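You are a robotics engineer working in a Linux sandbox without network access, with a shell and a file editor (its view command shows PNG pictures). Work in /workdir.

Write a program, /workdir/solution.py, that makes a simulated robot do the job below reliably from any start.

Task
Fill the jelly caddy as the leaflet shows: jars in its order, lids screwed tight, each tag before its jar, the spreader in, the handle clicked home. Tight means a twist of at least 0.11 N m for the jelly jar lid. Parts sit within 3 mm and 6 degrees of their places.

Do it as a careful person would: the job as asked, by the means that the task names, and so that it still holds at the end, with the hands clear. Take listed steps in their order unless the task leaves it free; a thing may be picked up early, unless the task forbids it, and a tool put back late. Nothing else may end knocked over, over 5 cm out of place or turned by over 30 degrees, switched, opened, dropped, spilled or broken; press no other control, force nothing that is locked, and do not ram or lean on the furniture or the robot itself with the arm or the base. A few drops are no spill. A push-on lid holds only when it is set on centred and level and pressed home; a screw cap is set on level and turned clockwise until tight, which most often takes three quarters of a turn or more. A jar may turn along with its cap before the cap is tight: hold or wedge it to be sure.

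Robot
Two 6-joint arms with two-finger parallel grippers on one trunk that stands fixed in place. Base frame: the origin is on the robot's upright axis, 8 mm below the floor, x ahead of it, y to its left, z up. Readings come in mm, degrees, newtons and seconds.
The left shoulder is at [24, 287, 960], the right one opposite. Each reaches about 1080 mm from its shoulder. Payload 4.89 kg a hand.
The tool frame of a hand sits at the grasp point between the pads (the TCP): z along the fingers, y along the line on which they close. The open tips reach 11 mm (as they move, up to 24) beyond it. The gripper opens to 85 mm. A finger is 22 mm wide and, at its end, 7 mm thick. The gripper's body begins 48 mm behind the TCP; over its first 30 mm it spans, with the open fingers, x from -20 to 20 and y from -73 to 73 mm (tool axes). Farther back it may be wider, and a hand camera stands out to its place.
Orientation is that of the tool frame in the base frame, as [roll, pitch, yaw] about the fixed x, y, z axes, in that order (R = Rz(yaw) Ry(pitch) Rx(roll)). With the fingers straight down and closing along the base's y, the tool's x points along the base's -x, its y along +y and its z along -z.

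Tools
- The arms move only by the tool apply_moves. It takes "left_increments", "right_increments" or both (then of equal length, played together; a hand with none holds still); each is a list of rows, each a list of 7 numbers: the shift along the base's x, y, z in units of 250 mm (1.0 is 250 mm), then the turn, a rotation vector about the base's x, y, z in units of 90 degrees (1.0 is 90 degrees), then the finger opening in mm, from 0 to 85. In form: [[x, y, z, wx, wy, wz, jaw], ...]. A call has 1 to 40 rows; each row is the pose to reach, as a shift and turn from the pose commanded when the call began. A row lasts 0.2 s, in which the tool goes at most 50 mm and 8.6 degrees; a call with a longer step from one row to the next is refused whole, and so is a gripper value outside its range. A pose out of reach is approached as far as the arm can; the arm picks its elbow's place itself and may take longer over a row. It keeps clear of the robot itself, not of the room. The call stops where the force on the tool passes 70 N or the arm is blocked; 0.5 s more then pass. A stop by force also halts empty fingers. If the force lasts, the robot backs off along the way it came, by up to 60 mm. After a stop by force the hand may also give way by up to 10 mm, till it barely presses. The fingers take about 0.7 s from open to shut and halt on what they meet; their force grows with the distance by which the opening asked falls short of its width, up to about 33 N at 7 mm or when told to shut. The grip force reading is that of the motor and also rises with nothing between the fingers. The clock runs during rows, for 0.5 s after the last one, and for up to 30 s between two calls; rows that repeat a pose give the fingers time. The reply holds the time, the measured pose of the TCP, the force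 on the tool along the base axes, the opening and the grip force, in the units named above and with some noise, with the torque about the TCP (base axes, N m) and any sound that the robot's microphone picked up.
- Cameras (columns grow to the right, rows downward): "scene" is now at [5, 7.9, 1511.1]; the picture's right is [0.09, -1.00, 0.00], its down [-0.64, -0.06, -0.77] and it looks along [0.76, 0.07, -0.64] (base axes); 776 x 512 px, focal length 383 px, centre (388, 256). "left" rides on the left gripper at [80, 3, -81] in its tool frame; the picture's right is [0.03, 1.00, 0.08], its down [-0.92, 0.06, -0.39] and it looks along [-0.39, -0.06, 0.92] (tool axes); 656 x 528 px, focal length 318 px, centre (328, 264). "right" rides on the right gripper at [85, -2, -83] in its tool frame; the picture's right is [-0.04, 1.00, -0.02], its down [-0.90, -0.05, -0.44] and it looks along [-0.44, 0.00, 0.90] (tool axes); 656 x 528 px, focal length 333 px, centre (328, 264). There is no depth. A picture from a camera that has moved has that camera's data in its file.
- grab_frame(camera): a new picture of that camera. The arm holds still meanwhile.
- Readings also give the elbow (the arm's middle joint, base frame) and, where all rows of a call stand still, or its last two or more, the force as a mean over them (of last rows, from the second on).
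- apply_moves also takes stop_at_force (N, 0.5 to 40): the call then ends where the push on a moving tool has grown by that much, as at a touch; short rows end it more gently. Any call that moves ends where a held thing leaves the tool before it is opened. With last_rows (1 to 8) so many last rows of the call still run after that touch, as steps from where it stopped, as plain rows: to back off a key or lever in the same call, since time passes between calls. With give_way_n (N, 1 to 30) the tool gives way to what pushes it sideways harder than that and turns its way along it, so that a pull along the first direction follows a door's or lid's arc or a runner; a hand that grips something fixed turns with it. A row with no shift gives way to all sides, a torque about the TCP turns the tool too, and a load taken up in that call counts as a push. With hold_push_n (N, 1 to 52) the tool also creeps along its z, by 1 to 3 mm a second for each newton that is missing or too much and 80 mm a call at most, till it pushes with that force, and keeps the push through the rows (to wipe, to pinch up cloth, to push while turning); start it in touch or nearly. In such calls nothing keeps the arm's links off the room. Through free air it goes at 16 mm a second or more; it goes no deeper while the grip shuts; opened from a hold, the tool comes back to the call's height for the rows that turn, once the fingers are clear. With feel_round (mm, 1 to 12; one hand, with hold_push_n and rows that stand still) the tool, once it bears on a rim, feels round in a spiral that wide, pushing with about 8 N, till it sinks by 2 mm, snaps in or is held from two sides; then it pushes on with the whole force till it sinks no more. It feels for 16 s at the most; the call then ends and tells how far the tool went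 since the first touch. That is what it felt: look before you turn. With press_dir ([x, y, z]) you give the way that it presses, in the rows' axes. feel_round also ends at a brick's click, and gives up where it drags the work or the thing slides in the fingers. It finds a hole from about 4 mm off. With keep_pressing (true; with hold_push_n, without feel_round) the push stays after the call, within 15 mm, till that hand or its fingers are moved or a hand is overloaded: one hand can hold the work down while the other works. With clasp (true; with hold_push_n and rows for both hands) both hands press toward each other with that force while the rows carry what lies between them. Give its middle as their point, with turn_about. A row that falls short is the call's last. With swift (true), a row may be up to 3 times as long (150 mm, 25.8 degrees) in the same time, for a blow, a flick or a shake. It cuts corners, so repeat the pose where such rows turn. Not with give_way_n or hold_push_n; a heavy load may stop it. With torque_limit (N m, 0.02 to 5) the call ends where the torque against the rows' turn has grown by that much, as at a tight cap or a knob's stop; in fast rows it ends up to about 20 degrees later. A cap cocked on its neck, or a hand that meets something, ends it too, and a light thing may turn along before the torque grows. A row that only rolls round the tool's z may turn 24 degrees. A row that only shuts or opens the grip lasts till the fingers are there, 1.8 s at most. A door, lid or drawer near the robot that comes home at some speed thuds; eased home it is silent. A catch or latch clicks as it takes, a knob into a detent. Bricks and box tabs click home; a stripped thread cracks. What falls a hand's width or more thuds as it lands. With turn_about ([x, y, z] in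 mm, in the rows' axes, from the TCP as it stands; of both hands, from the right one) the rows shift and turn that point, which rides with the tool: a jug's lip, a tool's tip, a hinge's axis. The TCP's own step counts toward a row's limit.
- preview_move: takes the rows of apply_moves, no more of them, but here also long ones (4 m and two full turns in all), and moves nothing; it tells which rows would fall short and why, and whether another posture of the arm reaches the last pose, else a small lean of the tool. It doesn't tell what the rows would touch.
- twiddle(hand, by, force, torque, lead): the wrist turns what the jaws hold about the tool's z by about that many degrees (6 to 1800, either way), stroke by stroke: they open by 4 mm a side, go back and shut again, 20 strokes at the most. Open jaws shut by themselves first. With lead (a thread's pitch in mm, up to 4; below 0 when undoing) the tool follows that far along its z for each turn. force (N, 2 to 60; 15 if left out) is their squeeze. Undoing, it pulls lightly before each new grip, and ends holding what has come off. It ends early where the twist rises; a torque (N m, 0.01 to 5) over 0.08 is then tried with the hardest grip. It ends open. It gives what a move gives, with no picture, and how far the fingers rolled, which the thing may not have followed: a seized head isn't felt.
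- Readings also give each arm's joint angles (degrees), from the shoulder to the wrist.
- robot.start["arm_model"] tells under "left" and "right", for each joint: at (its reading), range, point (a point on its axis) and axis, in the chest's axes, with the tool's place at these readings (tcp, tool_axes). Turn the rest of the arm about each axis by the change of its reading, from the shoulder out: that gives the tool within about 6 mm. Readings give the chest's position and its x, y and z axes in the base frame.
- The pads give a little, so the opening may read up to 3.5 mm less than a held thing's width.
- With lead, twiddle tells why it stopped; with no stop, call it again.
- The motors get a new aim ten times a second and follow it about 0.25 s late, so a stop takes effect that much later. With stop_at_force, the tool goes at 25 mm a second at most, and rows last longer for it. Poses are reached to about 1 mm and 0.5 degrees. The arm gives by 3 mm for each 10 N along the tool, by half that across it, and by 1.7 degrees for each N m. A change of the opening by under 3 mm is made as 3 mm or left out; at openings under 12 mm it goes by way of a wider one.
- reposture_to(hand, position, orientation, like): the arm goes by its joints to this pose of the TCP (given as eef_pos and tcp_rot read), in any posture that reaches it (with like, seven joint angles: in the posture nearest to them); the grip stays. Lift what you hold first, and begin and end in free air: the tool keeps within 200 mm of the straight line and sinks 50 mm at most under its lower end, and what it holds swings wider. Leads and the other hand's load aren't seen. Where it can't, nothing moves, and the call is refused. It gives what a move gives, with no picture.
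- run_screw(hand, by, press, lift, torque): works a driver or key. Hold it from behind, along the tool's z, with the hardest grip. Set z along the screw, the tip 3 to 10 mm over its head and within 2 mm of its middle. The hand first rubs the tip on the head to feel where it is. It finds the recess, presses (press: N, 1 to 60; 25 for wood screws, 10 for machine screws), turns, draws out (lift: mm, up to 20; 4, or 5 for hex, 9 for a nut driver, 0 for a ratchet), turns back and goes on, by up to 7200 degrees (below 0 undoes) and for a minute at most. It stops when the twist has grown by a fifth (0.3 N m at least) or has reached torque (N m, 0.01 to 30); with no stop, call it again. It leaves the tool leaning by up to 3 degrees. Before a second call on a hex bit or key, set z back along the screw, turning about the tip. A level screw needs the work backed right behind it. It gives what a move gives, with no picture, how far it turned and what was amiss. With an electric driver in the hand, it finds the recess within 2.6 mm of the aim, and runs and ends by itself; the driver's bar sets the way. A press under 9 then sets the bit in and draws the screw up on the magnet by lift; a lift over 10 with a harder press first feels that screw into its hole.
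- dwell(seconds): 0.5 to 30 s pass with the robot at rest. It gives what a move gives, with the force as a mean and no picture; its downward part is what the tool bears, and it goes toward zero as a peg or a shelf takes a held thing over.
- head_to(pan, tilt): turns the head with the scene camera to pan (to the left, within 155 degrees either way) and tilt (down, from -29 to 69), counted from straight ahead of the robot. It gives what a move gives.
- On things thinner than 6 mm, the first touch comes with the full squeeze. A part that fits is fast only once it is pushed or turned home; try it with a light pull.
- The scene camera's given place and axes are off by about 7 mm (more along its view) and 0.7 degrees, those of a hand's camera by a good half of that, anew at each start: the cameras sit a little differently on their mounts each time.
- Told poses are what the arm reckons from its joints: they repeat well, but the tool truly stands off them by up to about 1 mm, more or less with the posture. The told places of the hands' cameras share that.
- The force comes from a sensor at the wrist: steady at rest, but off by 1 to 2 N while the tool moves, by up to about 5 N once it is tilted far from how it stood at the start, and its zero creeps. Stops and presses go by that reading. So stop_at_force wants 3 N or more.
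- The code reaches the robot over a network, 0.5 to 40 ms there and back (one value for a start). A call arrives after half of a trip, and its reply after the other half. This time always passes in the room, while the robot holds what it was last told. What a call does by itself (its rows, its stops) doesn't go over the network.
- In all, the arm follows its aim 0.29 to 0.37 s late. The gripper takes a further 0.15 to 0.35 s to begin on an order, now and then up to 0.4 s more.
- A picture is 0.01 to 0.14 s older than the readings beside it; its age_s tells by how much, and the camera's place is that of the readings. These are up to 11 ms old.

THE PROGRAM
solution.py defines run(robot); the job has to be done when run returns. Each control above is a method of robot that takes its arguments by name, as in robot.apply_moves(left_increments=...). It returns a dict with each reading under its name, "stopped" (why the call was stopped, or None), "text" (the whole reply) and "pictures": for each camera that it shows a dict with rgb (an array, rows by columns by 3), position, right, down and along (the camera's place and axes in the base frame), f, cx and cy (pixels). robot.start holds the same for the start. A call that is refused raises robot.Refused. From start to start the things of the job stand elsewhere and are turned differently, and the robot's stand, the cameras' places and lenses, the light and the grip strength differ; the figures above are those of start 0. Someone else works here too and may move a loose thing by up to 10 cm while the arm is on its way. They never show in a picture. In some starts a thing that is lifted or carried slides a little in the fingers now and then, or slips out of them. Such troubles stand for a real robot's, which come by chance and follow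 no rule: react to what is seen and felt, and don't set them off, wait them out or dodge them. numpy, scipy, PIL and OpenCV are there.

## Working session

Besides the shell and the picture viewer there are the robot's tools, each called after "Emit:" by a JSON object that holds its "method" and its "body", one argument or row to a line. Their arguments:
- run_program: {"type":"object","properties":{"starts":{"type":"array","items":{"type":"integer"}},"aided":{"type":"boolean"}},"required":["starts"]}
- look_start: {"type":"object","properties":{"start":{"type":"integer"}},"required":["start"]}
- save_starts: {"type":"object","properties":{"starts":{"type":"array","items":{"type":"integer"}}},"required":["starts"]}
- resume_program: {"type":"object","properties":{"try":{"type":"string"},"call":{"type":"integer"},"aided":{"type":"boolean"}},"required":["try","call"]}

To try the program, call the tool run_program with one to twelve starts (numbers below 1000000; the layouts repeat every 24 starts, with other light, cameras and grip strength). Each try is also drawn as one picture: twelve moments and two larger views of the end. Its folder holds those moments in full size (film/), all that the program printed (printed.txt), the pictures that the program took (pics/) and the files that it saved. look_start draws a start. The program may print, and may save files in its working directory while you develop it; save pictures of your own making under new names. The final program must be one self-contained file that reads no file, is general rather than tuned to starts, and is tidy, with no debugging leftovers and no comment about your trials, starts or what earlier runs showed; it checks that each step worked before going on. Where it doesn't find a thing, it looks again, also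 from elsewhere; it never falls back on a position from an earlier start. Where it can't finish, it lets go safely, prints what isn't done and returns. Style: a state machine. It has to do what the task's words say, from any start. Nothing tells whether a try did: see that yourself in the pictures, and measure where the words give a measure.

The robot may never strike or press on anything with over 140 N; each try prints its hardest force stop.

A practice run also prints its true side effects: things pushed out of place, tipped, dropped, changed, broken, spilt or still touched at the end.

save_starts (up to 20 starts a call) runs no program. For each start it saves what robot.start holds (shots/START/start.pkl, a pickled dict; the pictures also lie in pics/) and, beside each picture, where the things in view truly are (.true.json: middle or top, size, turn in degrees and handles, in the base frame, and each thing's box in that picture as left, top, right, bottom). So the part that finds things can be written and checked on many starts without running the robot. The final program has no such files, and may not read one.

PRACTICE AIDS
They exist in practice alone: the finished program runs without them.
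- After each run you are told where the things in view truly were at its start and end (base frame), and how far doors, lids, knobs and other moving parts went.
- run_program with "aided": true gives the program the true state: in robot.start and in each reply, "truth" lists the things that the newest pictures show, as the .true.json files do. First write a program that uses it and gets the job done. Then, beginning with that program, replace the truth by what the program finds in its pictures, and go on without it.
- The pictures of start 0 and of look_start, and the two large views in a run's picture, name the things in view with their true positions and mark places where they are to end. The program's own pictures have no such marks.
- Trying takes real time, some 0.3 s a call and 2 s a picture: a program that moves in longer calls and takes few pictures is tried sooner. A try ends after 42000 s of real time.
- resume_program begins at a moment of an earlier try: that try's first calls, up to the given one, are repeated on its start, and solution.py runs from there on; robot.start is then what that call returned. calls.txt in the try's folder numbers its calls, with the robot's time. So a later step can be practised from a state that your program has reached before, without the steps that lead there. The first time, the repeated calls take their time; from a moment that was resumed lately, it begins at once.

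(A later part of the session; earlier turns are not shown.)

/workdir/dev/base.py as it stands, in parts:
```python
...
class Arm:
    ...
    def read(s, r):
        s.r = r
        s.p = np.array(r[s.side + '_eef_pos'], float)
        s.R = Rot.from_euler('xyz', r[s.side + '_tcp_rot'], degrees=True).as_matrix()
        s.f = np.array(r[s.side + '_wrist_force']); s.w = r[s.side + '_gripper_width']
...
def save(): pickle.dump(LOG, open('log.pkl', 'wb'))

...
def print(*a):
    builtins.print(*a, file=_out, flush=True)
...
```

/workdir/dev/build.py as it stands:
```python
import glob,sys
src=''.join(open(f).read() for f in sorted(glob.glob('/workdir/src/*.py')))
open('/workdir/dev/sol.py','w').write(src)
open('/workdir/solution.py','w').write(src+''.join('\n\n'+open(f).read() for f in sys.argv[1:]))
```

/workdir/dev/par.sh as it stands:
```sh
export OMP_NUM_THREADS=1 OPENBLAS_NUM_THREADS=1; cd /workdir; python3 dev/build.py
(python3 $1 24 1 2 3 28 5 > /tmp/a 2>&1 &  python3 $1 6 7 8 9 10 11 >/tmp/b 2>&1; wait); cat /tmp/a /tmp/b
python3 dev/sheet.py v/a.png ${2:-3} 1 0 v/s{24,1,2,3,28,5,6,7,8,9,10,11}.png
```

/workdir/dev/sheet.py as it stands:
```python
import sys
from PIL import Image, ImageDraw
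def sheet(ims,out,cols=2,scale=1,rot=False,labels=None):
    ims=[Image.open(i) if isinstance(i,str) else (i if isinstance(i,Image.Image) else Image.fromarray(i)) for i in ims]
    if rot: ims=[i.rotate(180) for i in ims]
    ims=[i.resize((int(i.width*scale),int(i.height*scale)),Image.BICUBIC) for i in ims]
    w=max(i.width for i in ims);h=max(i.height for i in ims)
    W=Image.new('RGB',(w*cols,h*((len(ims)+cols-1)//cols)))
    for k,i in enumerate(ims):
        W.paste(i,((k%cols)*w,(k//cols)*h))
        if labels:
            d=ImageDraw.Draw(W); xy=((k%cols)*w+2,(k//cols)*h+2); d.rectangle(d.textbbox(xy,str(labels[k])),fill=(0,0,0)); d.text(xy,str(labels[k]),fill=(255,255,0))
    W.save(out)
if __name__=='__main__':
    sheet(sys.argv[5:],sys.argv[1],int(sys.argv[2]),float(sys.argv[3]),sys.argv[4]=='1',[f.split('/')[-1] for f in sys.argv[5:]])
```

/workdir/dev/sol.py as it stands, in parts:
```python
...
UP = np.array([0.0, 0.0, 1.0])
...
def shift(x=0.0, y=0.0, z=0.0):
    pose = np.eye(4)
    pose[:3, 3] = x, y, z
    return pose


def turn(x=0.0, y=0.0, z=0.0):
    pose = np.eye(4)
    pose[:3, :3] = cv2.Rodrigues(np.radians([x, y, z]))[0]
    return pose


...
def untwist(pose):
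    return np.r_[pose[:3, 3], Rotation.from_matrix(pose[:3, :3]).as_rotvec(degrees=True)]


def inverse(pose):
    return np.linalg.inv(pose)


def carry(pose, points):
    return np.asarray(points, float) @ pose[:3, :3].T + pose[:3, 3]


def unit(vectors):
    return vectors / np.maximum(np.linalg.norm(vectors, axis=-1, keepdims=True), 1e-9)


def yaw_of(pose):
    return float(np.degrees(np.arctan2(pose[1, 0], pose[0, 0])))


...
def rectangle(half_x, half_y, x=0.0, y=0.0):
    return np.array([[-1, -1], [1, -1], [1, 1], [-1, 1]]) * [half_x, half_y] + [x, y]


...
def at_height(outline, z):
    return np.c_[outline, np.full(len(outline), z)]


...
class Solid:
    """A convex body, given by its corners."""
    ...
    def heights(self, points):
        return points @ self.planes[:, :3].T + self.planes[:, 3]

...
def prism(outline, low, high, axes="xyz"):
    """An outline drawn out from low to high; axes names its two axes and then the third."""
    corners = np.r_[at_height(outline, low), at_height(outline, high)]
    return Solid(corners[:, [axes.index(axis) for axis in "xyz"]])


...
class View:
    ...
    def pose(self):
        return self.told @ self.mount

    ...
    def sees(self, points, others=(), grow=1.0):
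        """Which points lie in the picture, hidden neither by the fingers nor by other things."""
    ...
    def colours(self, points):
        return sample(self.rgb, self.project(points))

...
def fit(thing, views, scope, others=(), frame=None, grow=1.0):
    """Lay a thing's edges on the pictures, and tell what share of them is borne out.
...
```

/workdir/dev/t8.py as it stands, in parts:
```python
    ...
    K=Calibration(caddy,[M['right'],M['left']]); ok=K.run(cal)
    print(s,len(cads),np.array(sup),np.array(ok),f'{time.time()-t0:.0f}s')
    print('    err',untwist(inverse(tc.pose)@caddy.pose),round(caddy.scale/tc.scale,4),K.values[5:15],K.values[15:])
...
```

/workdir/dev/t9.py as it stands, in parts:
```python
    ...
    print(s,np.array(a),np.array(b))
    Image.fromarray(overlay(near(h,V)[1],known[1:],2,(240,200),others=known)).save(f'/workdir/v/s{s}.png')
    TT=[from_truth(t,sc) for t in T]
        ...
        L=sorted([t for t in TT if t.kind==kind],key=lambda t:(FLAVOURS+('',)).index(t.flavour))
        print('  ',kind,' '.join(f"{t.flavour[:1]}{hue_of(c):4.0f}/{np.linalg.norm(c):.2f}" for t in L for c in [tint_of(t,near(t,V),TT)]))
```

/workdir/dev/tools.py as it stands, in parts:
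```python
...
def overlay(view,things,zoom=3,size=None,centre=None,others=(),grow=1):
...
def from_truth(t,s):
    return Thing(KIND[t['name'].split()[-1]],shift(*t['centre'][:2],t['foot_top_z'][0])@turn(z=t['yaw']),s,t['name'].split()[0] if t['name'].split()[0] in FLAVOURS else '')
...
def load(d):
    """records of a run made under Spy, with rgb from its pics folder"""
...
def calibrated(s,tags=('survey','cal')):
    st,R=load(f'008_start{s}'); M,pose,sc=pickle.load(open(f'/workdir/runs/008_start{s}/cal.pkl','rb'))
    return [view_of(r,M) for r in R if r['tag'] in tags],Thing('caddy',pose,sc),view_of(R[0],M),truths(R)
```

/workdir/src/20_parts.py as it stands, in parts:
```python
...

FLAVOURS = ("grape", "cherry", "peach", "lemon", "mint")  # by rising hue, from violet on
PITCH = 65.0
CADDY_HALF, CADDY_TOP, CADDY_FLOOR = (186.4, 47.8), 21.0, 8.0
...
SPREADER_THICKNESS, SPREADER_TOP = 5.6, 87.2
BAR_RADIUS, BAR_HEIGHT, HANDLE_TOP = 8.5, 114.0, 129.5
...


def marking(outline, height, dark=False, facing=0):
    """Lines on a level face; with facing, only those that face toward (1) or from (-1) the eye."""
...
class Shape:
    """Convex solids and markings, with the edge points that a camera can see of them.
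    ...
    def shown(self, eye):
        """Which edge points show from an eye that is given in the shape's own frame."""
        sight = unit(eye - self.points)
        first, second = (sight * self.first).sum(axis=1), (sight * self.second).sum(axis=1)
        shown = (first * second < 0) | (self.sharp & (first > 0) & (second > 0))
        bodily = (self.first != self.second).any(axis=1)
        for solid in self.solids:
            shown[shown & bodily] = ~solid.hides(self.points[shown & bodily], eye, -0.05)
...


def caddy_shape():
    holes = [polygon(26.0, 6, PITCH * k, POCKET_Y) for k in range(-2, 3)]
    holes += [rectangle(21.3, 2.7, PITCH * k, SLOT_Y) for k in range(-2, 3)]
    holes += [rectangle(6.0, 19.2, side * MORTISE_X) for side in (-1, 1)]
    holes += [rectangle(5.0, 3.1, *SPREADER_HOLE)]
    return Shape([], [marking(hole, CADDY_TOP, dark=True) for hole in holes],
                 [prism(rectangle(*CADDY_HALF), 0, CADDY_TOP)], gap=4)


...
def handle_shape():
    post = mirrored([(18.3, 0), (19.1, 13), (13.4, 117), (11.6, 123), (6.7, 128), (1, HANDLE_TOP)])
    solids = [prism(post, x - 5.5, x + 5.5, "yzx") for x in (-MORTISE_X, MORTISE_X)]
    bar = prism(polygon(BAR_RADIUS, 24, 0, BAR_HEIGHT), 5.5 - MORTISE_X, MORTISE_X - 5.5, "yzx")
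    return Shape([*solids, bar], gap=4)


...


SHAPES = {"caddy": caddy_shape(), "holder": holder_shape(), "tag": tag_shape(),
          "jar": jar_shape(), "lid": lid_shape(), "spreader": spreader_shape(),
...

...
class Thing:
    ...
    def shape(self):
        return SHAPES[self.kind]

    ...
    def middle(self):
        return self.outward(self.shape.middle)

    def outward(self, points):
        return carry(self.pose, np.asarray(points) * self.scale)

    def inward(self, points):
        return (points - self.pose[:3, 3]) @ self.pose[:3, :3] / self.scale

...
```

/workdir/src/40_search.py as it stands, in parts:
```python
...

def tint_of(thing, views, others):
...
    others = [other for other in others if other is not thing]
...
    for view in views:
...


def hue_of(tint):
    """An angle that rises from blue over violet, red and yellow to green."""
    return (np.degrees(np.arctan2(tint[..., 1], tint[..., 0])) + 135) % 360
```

View /workdir/v/a.png

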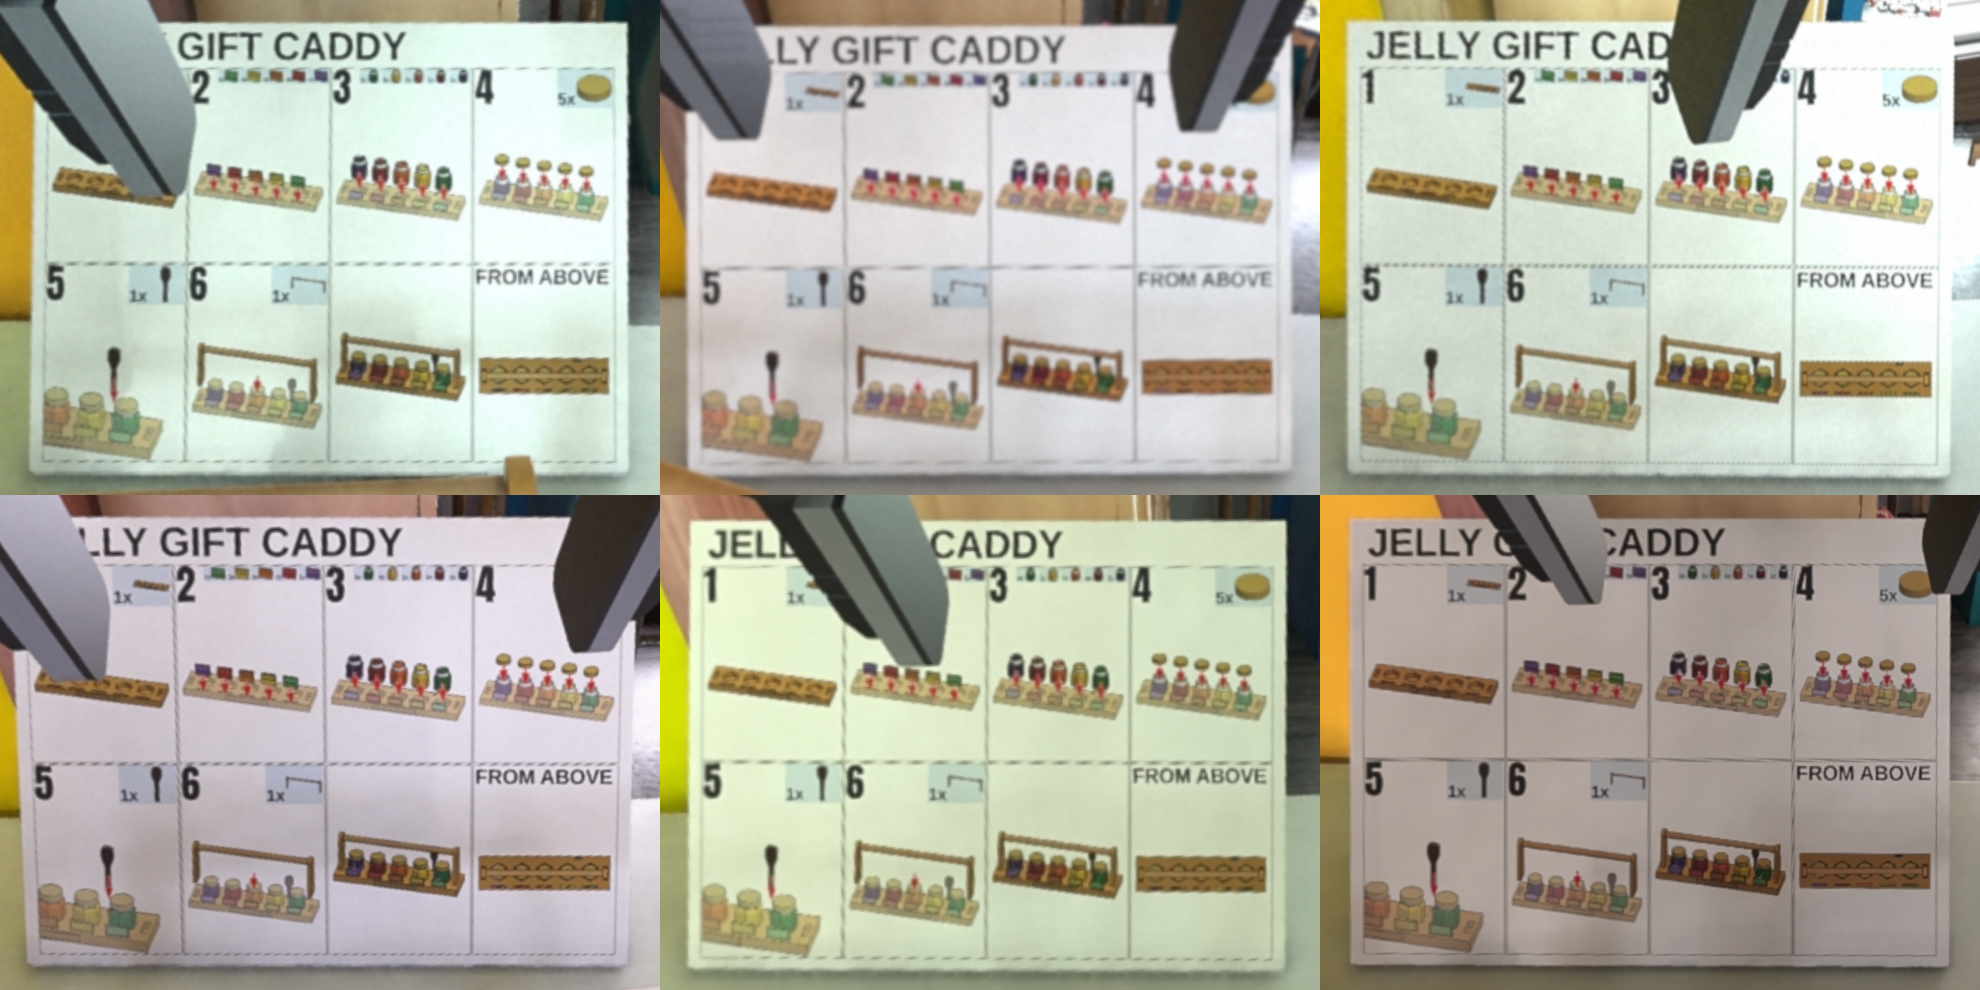

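```bash
cd /workdir && python3 - <<'E'
p='src/20_parts.py'; s=open(p).read()
s=s.replace('''BAR_RADIUS, BAR_HEIGHT, HANDLE_TOP = 8.5, 114.0, 129.5
''','''BAR_RADIUS, BAR_HEIGHT, HANDLE_TOP = 8.5, 114.0, 129.5
LEAFLET_HALF, LEAFLET_LENGTH, LEAFLET_FACE = 213.0, 307.0, turn(x=60)
DRAWN_TAGS = np.linspace((-82.3, 205.5, 0), (-22.5, 198.7, 0), 5)
DRAWN_JARS = np.linspace((21.0, 205.5, 0), (81.0, 198.0, 0), 5)
''')
s=s.replace('''SHAPES = {''','''def leaflet_shape():
    sheet = at_height(rectangle(LEAFLET_HALF, LEAFLET_LENGTH / 2, 0, LEAFLET_LENGTH / 2), 0)
    board = Solid(carry(LEAFLET_FACE, np.r_[sheet, sheet - UP]))
    rules = [[(x, 8, 0), (x, 274.6, 0)] for x in np.linspace(-202, 202, 5)]
    rules += [[(-202, y, 0), (202, y, 0)] for y in np.linspace(8, 274.6, 3)]
    normal = LEAFLET_FACE[:3, 2]
    return Shape([board], [[(*carry(LEAFLET_FACE, rule), normal, normal, True, False)
                            for rule in rules]], gap=10)


SHAPES = {''')
s=s.replace('''"handle": handle_shape()}''','''"handle": handle_shape(), "leaflet": leaflet_shape()}''')
s=s.replace("return shown & (bodily | (sight[:, 2] > 0))","return shown & (bodily | (sight[:, 2] > 0) | (self.first[:, 2] > 0))")
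open(p,'w').write(s)
p='src/40_search.py'; s=open(p).read()
i=s.index("def tint_of"); j=s.index("def hue_of")
s=s[:i]+'''def tint_of(thing, views, others):
    """The colour of a thing's sides."""
    body = thing.shape.solids[0]
    skin = body.skin(4)
    normals = body.planes[body.heights(skin).argmax(axis=1), :3]
    points = thing.outward(0.8 * skin + 0.2 * body.corners.mean(axis=0))
    others = [other for other in others if other is not thing]
    tints = [np.zeros((1, 2))]
    for view in views:
        facing = (unit(thing.inward(view.eye) - skin) * normals)[:, :2].sum(axis=1) > 0.3
        tints.append(view.tints(points)[facing & view.sees(points, others)])
    return np.median(np.concatenate(tints), axis=0)


'''+s[j:]
open(p,'w').write(s)
E
cat > dev/t11.py <<'E'
from tools import *
import time
def near(g,V): return sorted([v for v in V if v.sees(g.middle[None])[0]],key=lambda v:np.linalg.norm(v.eye-g.middle))[:8]
for s in map(int,sys.argv[1:]):
    V,caddy,scene,T=calibrated(s,('survey','cal','leaflet')); z=caddy.pose[2,3]; sc=caddy.scale; t0=time.time()
    G=[Thing('leaflet',shift(x,y,z)@turn(z=-90)) for x in (950,1100) for y in range(-450,451,150)]
    sup=[[fit(g,[scene],sc_) for sc_ in((100,100,0,0,0,25),(20,20,10,0,0,6))][1] for g in G]
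    g=G[np.argmax(sup)]; d=[np.linalg.norm(h.middle-g.middle) for h in G]
    L=[v for v in V if v.rec['tag']=='leaflet'][:1]
    s2=[fit(g,L,(35,35,0,0,0,6)),fit(g,L,(5,5,3,1,1,2))]
    print(s,round(max(sup),2),sum(x<25 for x in d),round(max(u for u,x in zip(sup,d) if x>25),2),np.array(s2),g.pose[:2,3],round(yaw_of(g.pose)),f'{time.time()-t0:.0f}s')
    for row in(DRAWN_TAGS,DRAWN_JARS):
        P=g.outward(carry(LEAFLET_FACE,row[:,None]+at_height(rectangle(1.5,1),0))); W=g.outward(carry(LEAFLET_FACE,row+[0,25,0]))
        c=L[0].tints(P).mean(1)-np.median(L[0].tints(W),axis=0); print('    row',hue_of(c).round(),np.linalg.norm(c,axis=1))
    Image.fromarray(overlay(L[0],[g],1)).save(f'/workdir/v/s{s}.png')
    TT=[from_truth(t,sc) for t in T]
    for kind in('tag','jar'):
        L=sorted([t for t in TT if t.kind==kind],key=lambda t:(FLAVOURS+('',)).index(t.flavour))
        print('  ',kind,' '.join(f"{t.flavour[:1]}{hue_of(c):4.0f}/{np.linalg.norm(c):.2f}" for t in L for c in [tint_of(t,near(t,V),TT)]))
E
bash dev/par.sh dev/t11.py 4 | sort -k1,1 -s | grep -v tag
```

```text
    row [ 88. 168. 191. 217. 277.] [0.2  0.47 0.46 0.45 0.2 ]
    row [114. 164. 183. 213. 269.] [0.19 0.45 0.57 0.62 0.18]
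    row [172. 175. 176. 177. 179.] [0.36 0.35 0.36 0.38 0.3 ]
    row [163. 163. 166. 169. 166.] [0.38 0.41 0.4  0.42 0.39]
    row [ 85. 162. 187. 215. 272.] [0.18 0.41 0.38 0.38 0.19]
    row [118. 157. 178. 210. 248.] [0.2  0.39 0.52 0.57 0.18]
    row [ 89. 168. 192. 217. 279.] [0.24 0.51 0.52 0.53 0.25]
    row [109. 162. 185. 215. 272.] [0.18 0.51 0.66 0.74 0.23]
    row [ 86. 160. 187. 215. 272.] [0.27 0.54 0.51 0.54 0.28]
    row [103. 155. 179. 210. 270.] [0.22 0.52 0.63 0.73 0.25]
    row [ 87. 171. 195. 218. 282.] [0.25 0.56 0.54 0.52 0.23]
    row [117. 167. 189. 214. 263.] [0.21 0.53 0.68 0.72 0.19]
    row [ 93. 179. 195. 218. 276.] [0.11 0.24 0.19 0.16 0.06]
    row [ 92. 177. 193. 219. 301.] [0.07 0.19 0.27 0.27 0.08]
    row [ 78. 163. 187. 215. 280.] [0.18 0.34 0.27 0.21 0.08]
    row [ 63. 155. 175. 202. 231.] [0.05 0.11 0.15 0.11 0.04]
    row [229. 352. 223. 223. 223.] [0.02 0.01 0.02 0.02 0.02]
    row [175. 180. 210. 287.  18.] [0.12 0.22 0.22 0.06 0.01]
    row [199. 142. 295.   4. 343.] [0.01 0.   0.   0.   0.  ]
    row [ 39.  26.  38. 197. 202.] [0.   0.   0.   0.   0.14]
    row [ 80. 158. 184. 212. 272.] [0.19 0.38 0.31 0.29 0.14]
    row [ 82. 153. 176. 211. 287.] [0.14 0.37 0.51 0.53 0.21]
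    row [170. 171. 170. 173. 173.] [0.44 0.45 0.48 0.42 0.43]
    row [166. 167. 166. 166. 166.] [0.47 0.47 0.48 0.5  0.49]
   jar g  92/0.22 c 164/0.59 p 198/1.00 l 220/1.14 m 277/0.33
   jar g  76/0.36 c 146/0.64 p 180/0.77 l 215/1.07 m 271/0.50
   jar g 106/0.18 c 178/0.53 p 206/1.17 l 221/1.04 m 295/0.34
   jar g  82/0.24 c 158/0.63 p 188/0.77 l 215/0.92 m 279/0.44
   jar g  87/0.28 c 177/0.85 p 205/1.31 l 221/1.30 m 281/0.39
   jar g  93/0.19 c 161/0.60 p 193/0.80 l 214/0.80 m 286/0.29
   jar g  94/0.22 c 173/0.70 p 196/0.85 l 220/1.10 m 285/0.39
   jar g  93/0.22 c 165/0.60 p 190/0.68 l 217/0.83 m 289/0.34
   jar g  86/0.21 c 170/0.58 p 198/0.73 l 220/0.76 m 295/0.31
   jar g  96/0.27 c 182/0.77 p 204/1.14 l 220/0.98 m 299/0.40
   jar g  75/0.34 c 166/0.58 p 195/0.86 l 218/0.92 m 296/0.37
   jar g  82/0.23 c 171/0.57 p 196/0.77 l 217/0.74 m 286/0.33
1 0.64 2 0.52 [0.39 0.51] [1059.11  -43.76] -82 2s
10 0.67 2 0.54 [0.48 0.69] [974.02  33.09] -86 2s
11 0.65 2 0.52 [0.52 0.58] [1057.69   26.99] -90 2s
2 0.65 2 0.49 [0.6  0.63] [1052.01  117.86] -79 2s
24 0.62 2 0.52 [0.49 0.73] [1106.99   38.63] -85 2s
28 0.63 2 0.49 [0.49 0.68] [1083.57    9.5 ] -87 2s
3 0.62 2 0.45 [0.63 0.66] [1095.09 -132.63] -100 2s
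5 0.6 3 0.49 [0.54 0.71] [1084.16  -20.01] -90 2s
6 0.67 2 0.56 [0.42 0.59] [985.15 -27.53] -97 3s
7 0.66 3 0.53 [0.42 0.48] [1058.56 -210.14] -79 2s
8 0.61 3 0.34 [0.37 0.39] [1041.16   53.66] -87 2s
9 0.66 1 0.5 [0.41 0.45] [ 950.98 -321.42] -100 2s
```

```bash
cd /workdir && cat > dev/t11.py <<'E'
from tools import *
import time
for s in map(int,sys.argv[1:]):
    V,caddy,scene,T=calibrated(s,('survey','cal','leaflet')); z=caddy.pose[2,3]; sc=caddy.scale; t0=time.time()
    G=[Thing('leaflet',shift(x,y,z)@turn(z=-90)) for x in (950,1100) for y in range(-450,451,150)]
    sup=[[fit(g,[scene],sc_) for sc_ in((100,100,0,0,0,25),(20,20,10,0,0,6))][1] for g in G]
    g=G[np.argmax(sup)]; p0=g.pose.copy(); g.pose[2,3]=z
    L=[v for v in V if v.rec['tag']=='leaflet']
    s2=[fit(g,V,(35,35,0,0,0,6)),fit(g,L,(5,5,3,1,3,2)),fit(g,L,(3,3,3,1,1,1))]
    print(s,np.array(s2),g.pose[:3,3]-[0,0,z],untwist(inverse(p0)@g.pose))
    for row in(DRAWN_TAGS,DRAWN_JARS):
        P=g.outward(carry(LEAFLET_FACE,row[:,None]+at_height(rectangle(1.5,1),0))); W=g.outward(carry(LEAFLET_FACE,row+[0,25,0]))
        c=L[0].tints(P).mean(1)-np.median(L[0].tints(W),axis=0); print('    row',s,hue_of(c).round(),np.linalg.norm(c,axis=1))
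    A,B=np.meshgrid(np.arange(-220,220,1/1.5),np.arange(315,-10,-1/1.5))
    im=L[0].colours(g.outward(carry(LEAFLET_FACE,np.dstack([A,B,0*A])))).astype(np.uint8)
    for p in np.r_[carry(inverse(LEAFLET_FACE),g.shape.points),DRAWN_TAGS,DRAWN_JARS]: cv2.circle(im,(round((p[0]+220)*1.5),round((315-p[1])*1.5)),1,(0,255,255),-1)
    Image.fromarray(im).save(f'/workdir/v/s{s}.png')
E
bash dev/par.sh dev/t11.py 4 | sort -k1,1 -s | grep -v tag
```

```text
    row 24 [ 85. 167. 191. 217. 279.] [0.15 0.35 0.35 0.33 0.15]
    row 24 [100. 164. 184. 214. 285.] [0.16 0.43 0.55 0.59 0.2 ]
    row 1 [ 93. 158. 182. 211. 265.] [0.17 0.35 0.33 0.32 0.17]
    row 1 [113. 149. 172. 206. 247.] [0.19 0.39 0.42 0.43 0.14]
    row 2 [ 70. 161. 189. 218. 279.] [0.06 0.12 0.11 0.11 0.06]
    row 2 [101. 160. 177. 211. 281.] [0.07 0.22 0.32 0.35 0.12]
    row 3 [113. 173. 192. 216. 268.] [0.21 0.48 0.49 0.49 0.23]
    row 3 [118. 163. 183. 214. 269.] [0.16 0.4  0.5  0.51 0.13]
    row 28 [ 91. 164. 187. 212. 266.] [0.08 0.17 0.15 0.13 0.07]
    row 28 [ 96. 159. 182. 213. 281.] [0.15 0.44 0.56 0.6  0.25]
    row 5 [ 84. 170. 192. 216. 284.] [0.09 0.21 0.17 0.15 0.07]
    row 5 [ 97. 166. 188. 216. 286.] [0.16 0.43 0.57 0.57 0.19]
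    row 6 [ 97. 178. 196. 220. 282.] [0.06 0.14 0.11 0.11 0.04]
    row 6 [102. 177. 194. 219. 298.] [0.1  0.37 0.51 0.49 0.15]
    row 7 [ 82. 164. 187. 216. 285.] [0.12 0.25 0.22 0.21 0.11]
    row 7 [ 89. 159. 180. 212. 287.] [0.12 0.3  0.4  0.43 0.17]
    row 8 [142. 177. 195. 215. 245.] [0.04 0.18 0.16 0.17 0.11]
    row 8 [ 87. 163. 182. 212. 283.] [0.07 0.26 0.4  0.42 0.14]
    row 9 [ 79. 160. 186. 215. 277.] [0.22 0.44 0.39 0.38 0.19]
    row 9 [ 76.  72.  97. 201. 202.] [0.   0.   0.   0.11 0.22]
    row 10 [ 84. 159. 183. 211. 269.] [0.11 0.23 0.19 0.18 0.09]
    row 10 [ 84. 155. 177. 211. 287.] [0.12 0.35 0.46 0.47 0.2 ]
    row 11 [ 77. 163. 186. 211. 275.] [0.1  0.16 0.15 0.16 0.08]
    row 11 [ 84. 155. 180. 213. 291.] [0.17 0.39 0.49 0.54 0.23]
1 [0.51 0.54 0.54] [1053.17  -45.72    2.96] [15.2   8.46 13.34 -0.92 -0.32 -0.38]
10 [0.56 0.65 0.66] [973.63  30.72   1.6 ] [ 2.23 28.83 -4.4  -0.15 -0.19 -0.18]
11 [0.53 0.62 0.62] [1057.48   25.01    3.59] [ -0.82 -11.09  14.95  -1.83   0.16   0.35]
2 [0.48 0.57 0.57] [1048.19  114.4     3.38] [-1.31 -9.11  5.43 -1.65  0.05  0.29]
24 [0.52 0.65 0.65] [1104.22   38.16    2.79] [  4.21 -10.68   6.75  -0.83  -0.06  -0.71]
28 [0.53 0.64 0.64] [1080.24    7.06    4.47] [-8.58 14.26  9.43 -1.9   0.02  1.48]
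3 [0.5  0.52 0.52] [1084.67 -132.67    0.1 ] [ 9.15 20.99  0.55  0.21 -0.52 -0.51]
5 [0.54 0.65 0.65] [1079.32  -22.2     4.9 ] [-15.21  10.23   7.09  -1.96   0.07  -1.99]
6 [0.57 0.6  0.6 ] [987.47 -29.97   0.84] [14.27  8.41 -6.86 -0.2  -0.05 -0.08]
7 [0.45 0.56 0.55] [1046.05 -214.95    0.22] [  4.67 -15.98   4.86   0.35   0.12   0.64]
8 [0.5  0.61 0.61] [1059.74   74.98    3.13] [ -5.35 -10.02 -10.99  -1.09   0.17  -1.9 ]
9 [0.49 0.64 0.64] [ 968.65 -322.95    0.66] [ 9.96  1.01 -9.43 -0.85  0.86  1.42]
```

```bash
cd /workdir && python3 dev/sheet.py v/a.png 2 1 0 v/s{28,10,3,6}.png
```

```text
(no output)
```

View /workdir/v/a.png

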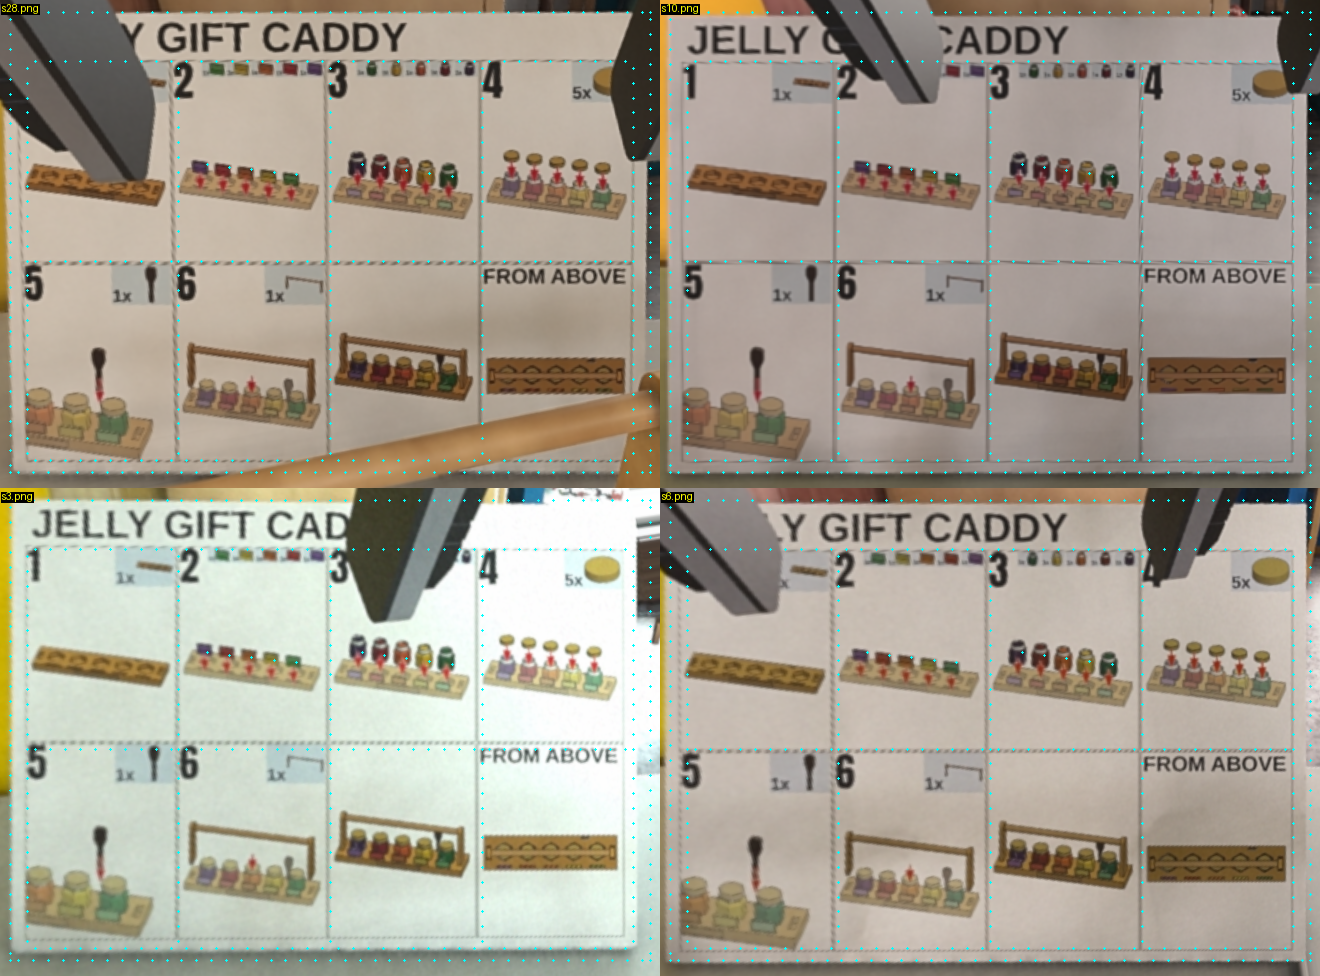

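```bash
cd /workdir && python3 - <<'E'
p='src/20_parts.py'; s=open(p).read()
s=s.replace("213.0, 307.0, turn(x=60)","211.0, 304.0, shift(z=2.5) @ turn(x=60)")
s=s.replace("(-82.3, 205.5, 0), (-22.5, 198.7, 0)","(-85.5, 205, 0), (-25.5, 197, 0)").replace("(21.0, 205.5, 0), (81.0, 198.0, 0)","(19, 204, 0), (79, 195.5, 0)")
s=s.replace("202","201").replace("274.6","273")
s=s.replace('''FLAVOURS = ("grape", "cherry", "peach", "lemon", "mint")  # by rising hue, from violet on''','''HUES = {"grape": 90, "cherry": 165, "peach": 192, "lemon": 216, "mint": 280}''')
open(p,'w').write(s)
E
sed -i 's/^KIND=/FLAVOURS=tuple(HUES)\nKIND=/' dev/tools.py
cat >> src/40_search.py <<'E'


def flavours_of(tints):
    """The flavours of five things by their colours, or None if these are not one of each."""
    hues = hue_of(np.array(tints))
    if len(hues) != len(HUES) or np.abs(np.sort(hues) - list(HUES.values())).max() > 45:
        return None
    if np.diff(np.sort(hues)).min() < 7:
        return None
    return [list(HUES)[rank] for rank in hues.argsort().argsort()]


def read_row(leaflet, view, row):
    """The flavours of a row of five parts that is drawn on the leaflet."""
    shifts = at_height(np.mgrid[-8:9, -8:9].reshape(2, -1).T, 0)
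    points = leaflet.outward(carry(LEAFLET_FACE, shifts[:, None] + row))
    if not view.sees(points.reshape(-1, 3)).all():
        return None
    paper = np.median(view.tints(leaflet.outward(carry(LEAFLET_FACE, row - [0, 45, 0]))), axis=0)
    patch = at_height(rectangle(2, 1.2), 0) @ (leaflet.pose @ LEAFLET_FACE)[:3, :3].T
    tints = np.mean([view.tints(points + step) for step in patch], axis=0) - paper
    variety = np.sqrt(tints.var(axis=1).sum(axis=1)) * np.linalg.norm(tints, axis=2).min(axis=1)
    return flavours_of(tints[variety.argmax()])
E
cat > dev/t11.py <<'E'
from tools import *
import time
f0=sol.flavours_of
def f1(t): print('   row',s,hue_of(t).round(),np.linalg.norm(t,axis=1),f0(t)==list(HUES)); return f0(t)
sol.flavours_of=f1
for s in map(int,sys.argv[1:]):
    V,caddy,scene,T=calibrated(s,('survey','cal','leaflet')); z=caddy.pose[2,3]; sc=caddy.scale; t0=time.time()
    G=[Thing('leaflet',shift(x,y,730)@turn(z=-90)) for x in (900,1000,1100,1200) for y in range(-500,501,125)]
    sup=[[fit(g,[scene],sc_) for sc_ in((80,80,0,0,0,25),(20,20,15,0,0,6))][1] for g in G]
    g=G[np.argmax(sup)]; d=[np.linalg.norm(h.middle-g.middle) for h in G]
    ray=g.pose[:3,3]-scene.eye; g.pose=shift(*(ray*(z-g.pose[2,3])/ray[2]))@g.pose; p0=g.pose.copy()
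    L=[v for v in V if v.rec['tag']=='leaflet']
    s2=[fit(g,L,(30,30,0,0,0,6)),fit(g,L,(10,10,0,0,0,2))]
    print(s,round(max(sup),2),sum(x<45 for x in d),round(max(u for u,x in zip(sup,d) if x>45),2),np.array(s2),untwist(inverse(p0)@g.pose))
    for row in(DRAWN_TAGS,DRAWN_JARS): read_row(g,L[0],row)
E
bash dev/par.sh dev/t11.py 4 | sort -k1,1 -s | grep -v tag
```

```text
   row 24 [ 83. 168. 192. 217. 275.] [0.21 0.48 0.46 0.45 0.23] True
   row 24 [102. 164. 184. 214. 271.] [0.17 0.42 0.57 0.61 0.19] True
   row 1 [ 89. 158. 183. 211. 259.] [0.21 0.47 0.45 0.46 0.26] True
   row 1 [107. 149. 173. 206. 241.] [0.2  0.48 0.56 0.59 0.19] True
   row 2 [ 90. 166. 187. 214. 260.] [0.19 0.43 0.43 0.41 0.22] True
   row 2 [122. 158. 179. 207. 220.] [0.2  0.39 0.49 0.54 0.2 ] False
   row 3 [ 87. 169. 193. 217. 270.] [0.23 0.53 0.54 0.54 0.28] True
   row 28 [ 86. 161. 187. 214. 268.] [0.27 0.55 0.5  0.5  0.29] True
   row 28 [ 98. 155. 179. 210. 266.] [0.21 0.51 0.63 0.74 0.24] True
   row 5 [ 88. 172. 196. 218. 276.] [0.24 0.57 0.55 0.54 0.25] True
   row 5 [109. 168. 189. 215. 259.] [0.19 0.51 0.68 0.74 0.2 ] True
   row 6 [ 91. 180. 199. 220. 282.] [0.2  0.5  0.5  0.46 0.21] True
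   row 6 [ 99. 176. 195. 218. 287.] [0.15 0.44 0.64 0.61 0.18] True
   row 7 [ 81. 165. 188. 215. 275.] [0.19 0.42 0.4  0.39 0.21] True
   row 7 [ 91. 159. 180. 210. 268.] [0.15 0.37 0.49 0.51 0.16] True
   row 8 [115. 160. 180. 207. 226.] [0.18 0.48 0.59 0.58 0.2 ] False
   row 9 [ 80. 161. 189. 217. 276.] [0.26 0.55 0.52 0.56 0.31] True
   row 10 [ 80. 157. 185. 214. 270.] [0.25 0.51 0.46 0.47 0.28] True
   row 10 [ 83. 151. 173. 209. 284.] [0.16 0.41 0.55 0.6  0.23] True
   row 11 [110. 156. 177. 209. 262.] [0.21 0.48 0.6  0.66 0.2 ] True
1 0.64 2 0.52 [0.61 0.6 ] [18.59 31.69 -0.    0.    0.    1.12]
10 0.66 4 0.54 [0.7  0.73] [ 1.33 23.97  0.   -0.    0.   -0.09]
11 0.6 2 0.51 [0.65 0.65] [-9.49 18.26  0.   -0.   -0.   -0.62]
2 0.62 2 0.52 [0.6 0.6] [-6.08 10.28  0.   -0.    0.   -0.24]
24 0.63 6 0.51 [0.67 0.67] [ 7.99 -5.77  0.    0.   -0.   -0.05]
28 0.63 2 0.53 [0.65 0.66] [-8.87 26.32  0.   -0.    0.    1.81]
3 0.63 2 0.5 [0.63 0.63] [ 6.14 31.14  0.   -0.   -0.    0.43]
5 0.6 3 0.48 [0.68 0.68] [-14.07  11.43   0.     0.    -0.    -2.05]
6 0.7 2 0.56 [0.68 0.68] [ 3.43  0.57  0.   -0.   -0.   -0.12]
7 0.69 3 0.57 [0.59 0.6 ] [ 4.63  3.43 -0.    0.    0.    0.31]
8 0.6 4 0.46 [0.63 0.64] [ -7.58 -25.68   0.    -0.     0.    -2.32]
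9 0.66 4 0.5 [0.63 0.63] [ 7.   -9.46  0.   -0.    0.    0.35]
```

```bash
cd /workdir && python3 - <<'E'
p='src/40_search.py'; s=open(p).read()
s=s.replace("""    variety = np.sqrt(tints.var(axis=1).sum(axis=1)) * np.linalg.norm(tints, axis=2).min(axis=1)
    return flavours_of(tints[variety.argmax()])""","""    return flavours_of(max(tints, key=lambda five: np.linalg.det(np.cov(five.T))))""")
open(p,'w').write(s)
E
sed -i 's/(30,30,0,0,0,6)/(50,35,0,0,0,6)/' dev/t11.py; bash dev/par.sh dev/t11.py 4 | sort -k1,1 -s | grep row | cut -c1-42,60-90
```

```text
   row 24 [ 83. 168. 192. 217. 275.] [0.21.23] True
   row 24 [102. 164. 184. 214. 271.] [0.17.19] True
   row 1 [ 90. 158. 183. 211. 256.] [0.22 27] True
   row 1 [103. 150. 173. 206. 247.] [0.17 19] True
   row 2 [ 90. 166. 187. 214. 260.] [0.19 22] True
   row 2 [113. 158. 179. 209. 243.] [0.16 19] True
   row 3 [ 87. 169. 193. 217. 270.] [0.23 28] True
   row 28 [ 85. 160. 188. 215. 270.] [0.27.29] True
   row 28 [ 95. 156. 179. 211. 271.] [0.2 .25] True
   row 5 [ 88. 172. 196. 218. 276.] [0.24 25] True
   row 5 [109. 168. 189. 215. 259.] [0.19 2 ] True
   row 6 [ 91. 180. 199. 220. 282.] [0.2  21] True
   row 6 [ 99. 176. 195. 218. 287.] [0.15 18] True
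   row 7 [ 81. 165. 188. 215. 275.] [0.19 21] True
   row 7 [ 91. 159. 180. 210. 268.] [0.15 16] True
   row 8 [106. 160. 181. 210. 248.] [0.16 19] True
   row 9 [ 80. 161. 189. 217. 276.] [0.26 31] True
   row 10 [ 81. 158. 185. 214. 269.] [0.24.28] True
   row 10 [ 83. 151. 173. 209. 284.] [0.16.23] True
   row 11 [ 99. 156. 178. 211. 277.] [0.19.24] True
```

```bash
cd /workdir && python3 - <<'E'
p='src/20_parts.py'; s=open(p).read()
s=s.replace('''    return Shape([], [marking(hole, CADDY_TOP, dark=True) for hole in holes],
                 [prism(rectangle(*CADDY_HALF), 0, CADDY_TOP)], gap=4)''','''    return Shape([prism(rectangle(*CADDY_HALF), 0, CADDY_TOP)],
                 [marking(hole, CADDY_TOP, dark=True) for hole in holes], gap=4)''')
open(p,'w').write(s)
E
python3 dev/build.py; cat > dev/t12.py <<'E'
from tools import *
ims=[]
for s in (28,10):
    V,caddy,scene,T=calibrated(s,('cal',))
    for v,x in ((V[4],-150),(V[3],-150),(V[9],150)):
        ims.append(overlay(v,[caddy],3,(200,170),caddy.outward([x,0,10])))
sheet(ims,'/workdir/v/a.png',3)
st,R=load('008_start24'); print({k:np.array(v) for k,v in st['arm_model']['left'].items()})
E
python3 dev/t12.py
```

```text
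{'at': array([  6.55,   9.4 ,   0.  , 104.73, 114.16,  89.97,   6.55]), 'range': array([[-170.,  170.],
       [ -95.,  112.],
       [   0.,    0.],
       [   2.,  164.],
       [ -66.,  273.],
       [-170.,  170.],
       [-175.,  175.]]), 'point': array([[ 60. , 420. ,   0. ],
       [ 44.3, 282.9,   0. ],
       [ 44.3, 282.9,   0. ],
       [128.2, 405.1, 419.3],
       [483.6, 364.3, 259. ],
       [469.1, 238.1, 259. ],
       [568.5, 226.7, 159.1]]), 'axis': array([[ 0.  ,  0.  , -1.  ],
       [ 0.11,  0.99,  0.  ],
       [ 0.  ,  0.  ,  0.  ],
       [ 0.11,  0.99,  0.  ],
       [-0.11, -0.99,  0.  ],
       [ 0.99, -0.11,  0.  ],
       [-0.  ,  0.  ,  1.  ]]), 'slides': array([False, False, False, False, False, False, False]), 'tcp': array([568.5, 226.6,  17. ]), 'tool_axes': array([[-1.,  0., -0.],
       [ 0.,  1., -0.],
       [ 0., -0., -1.]])}
```

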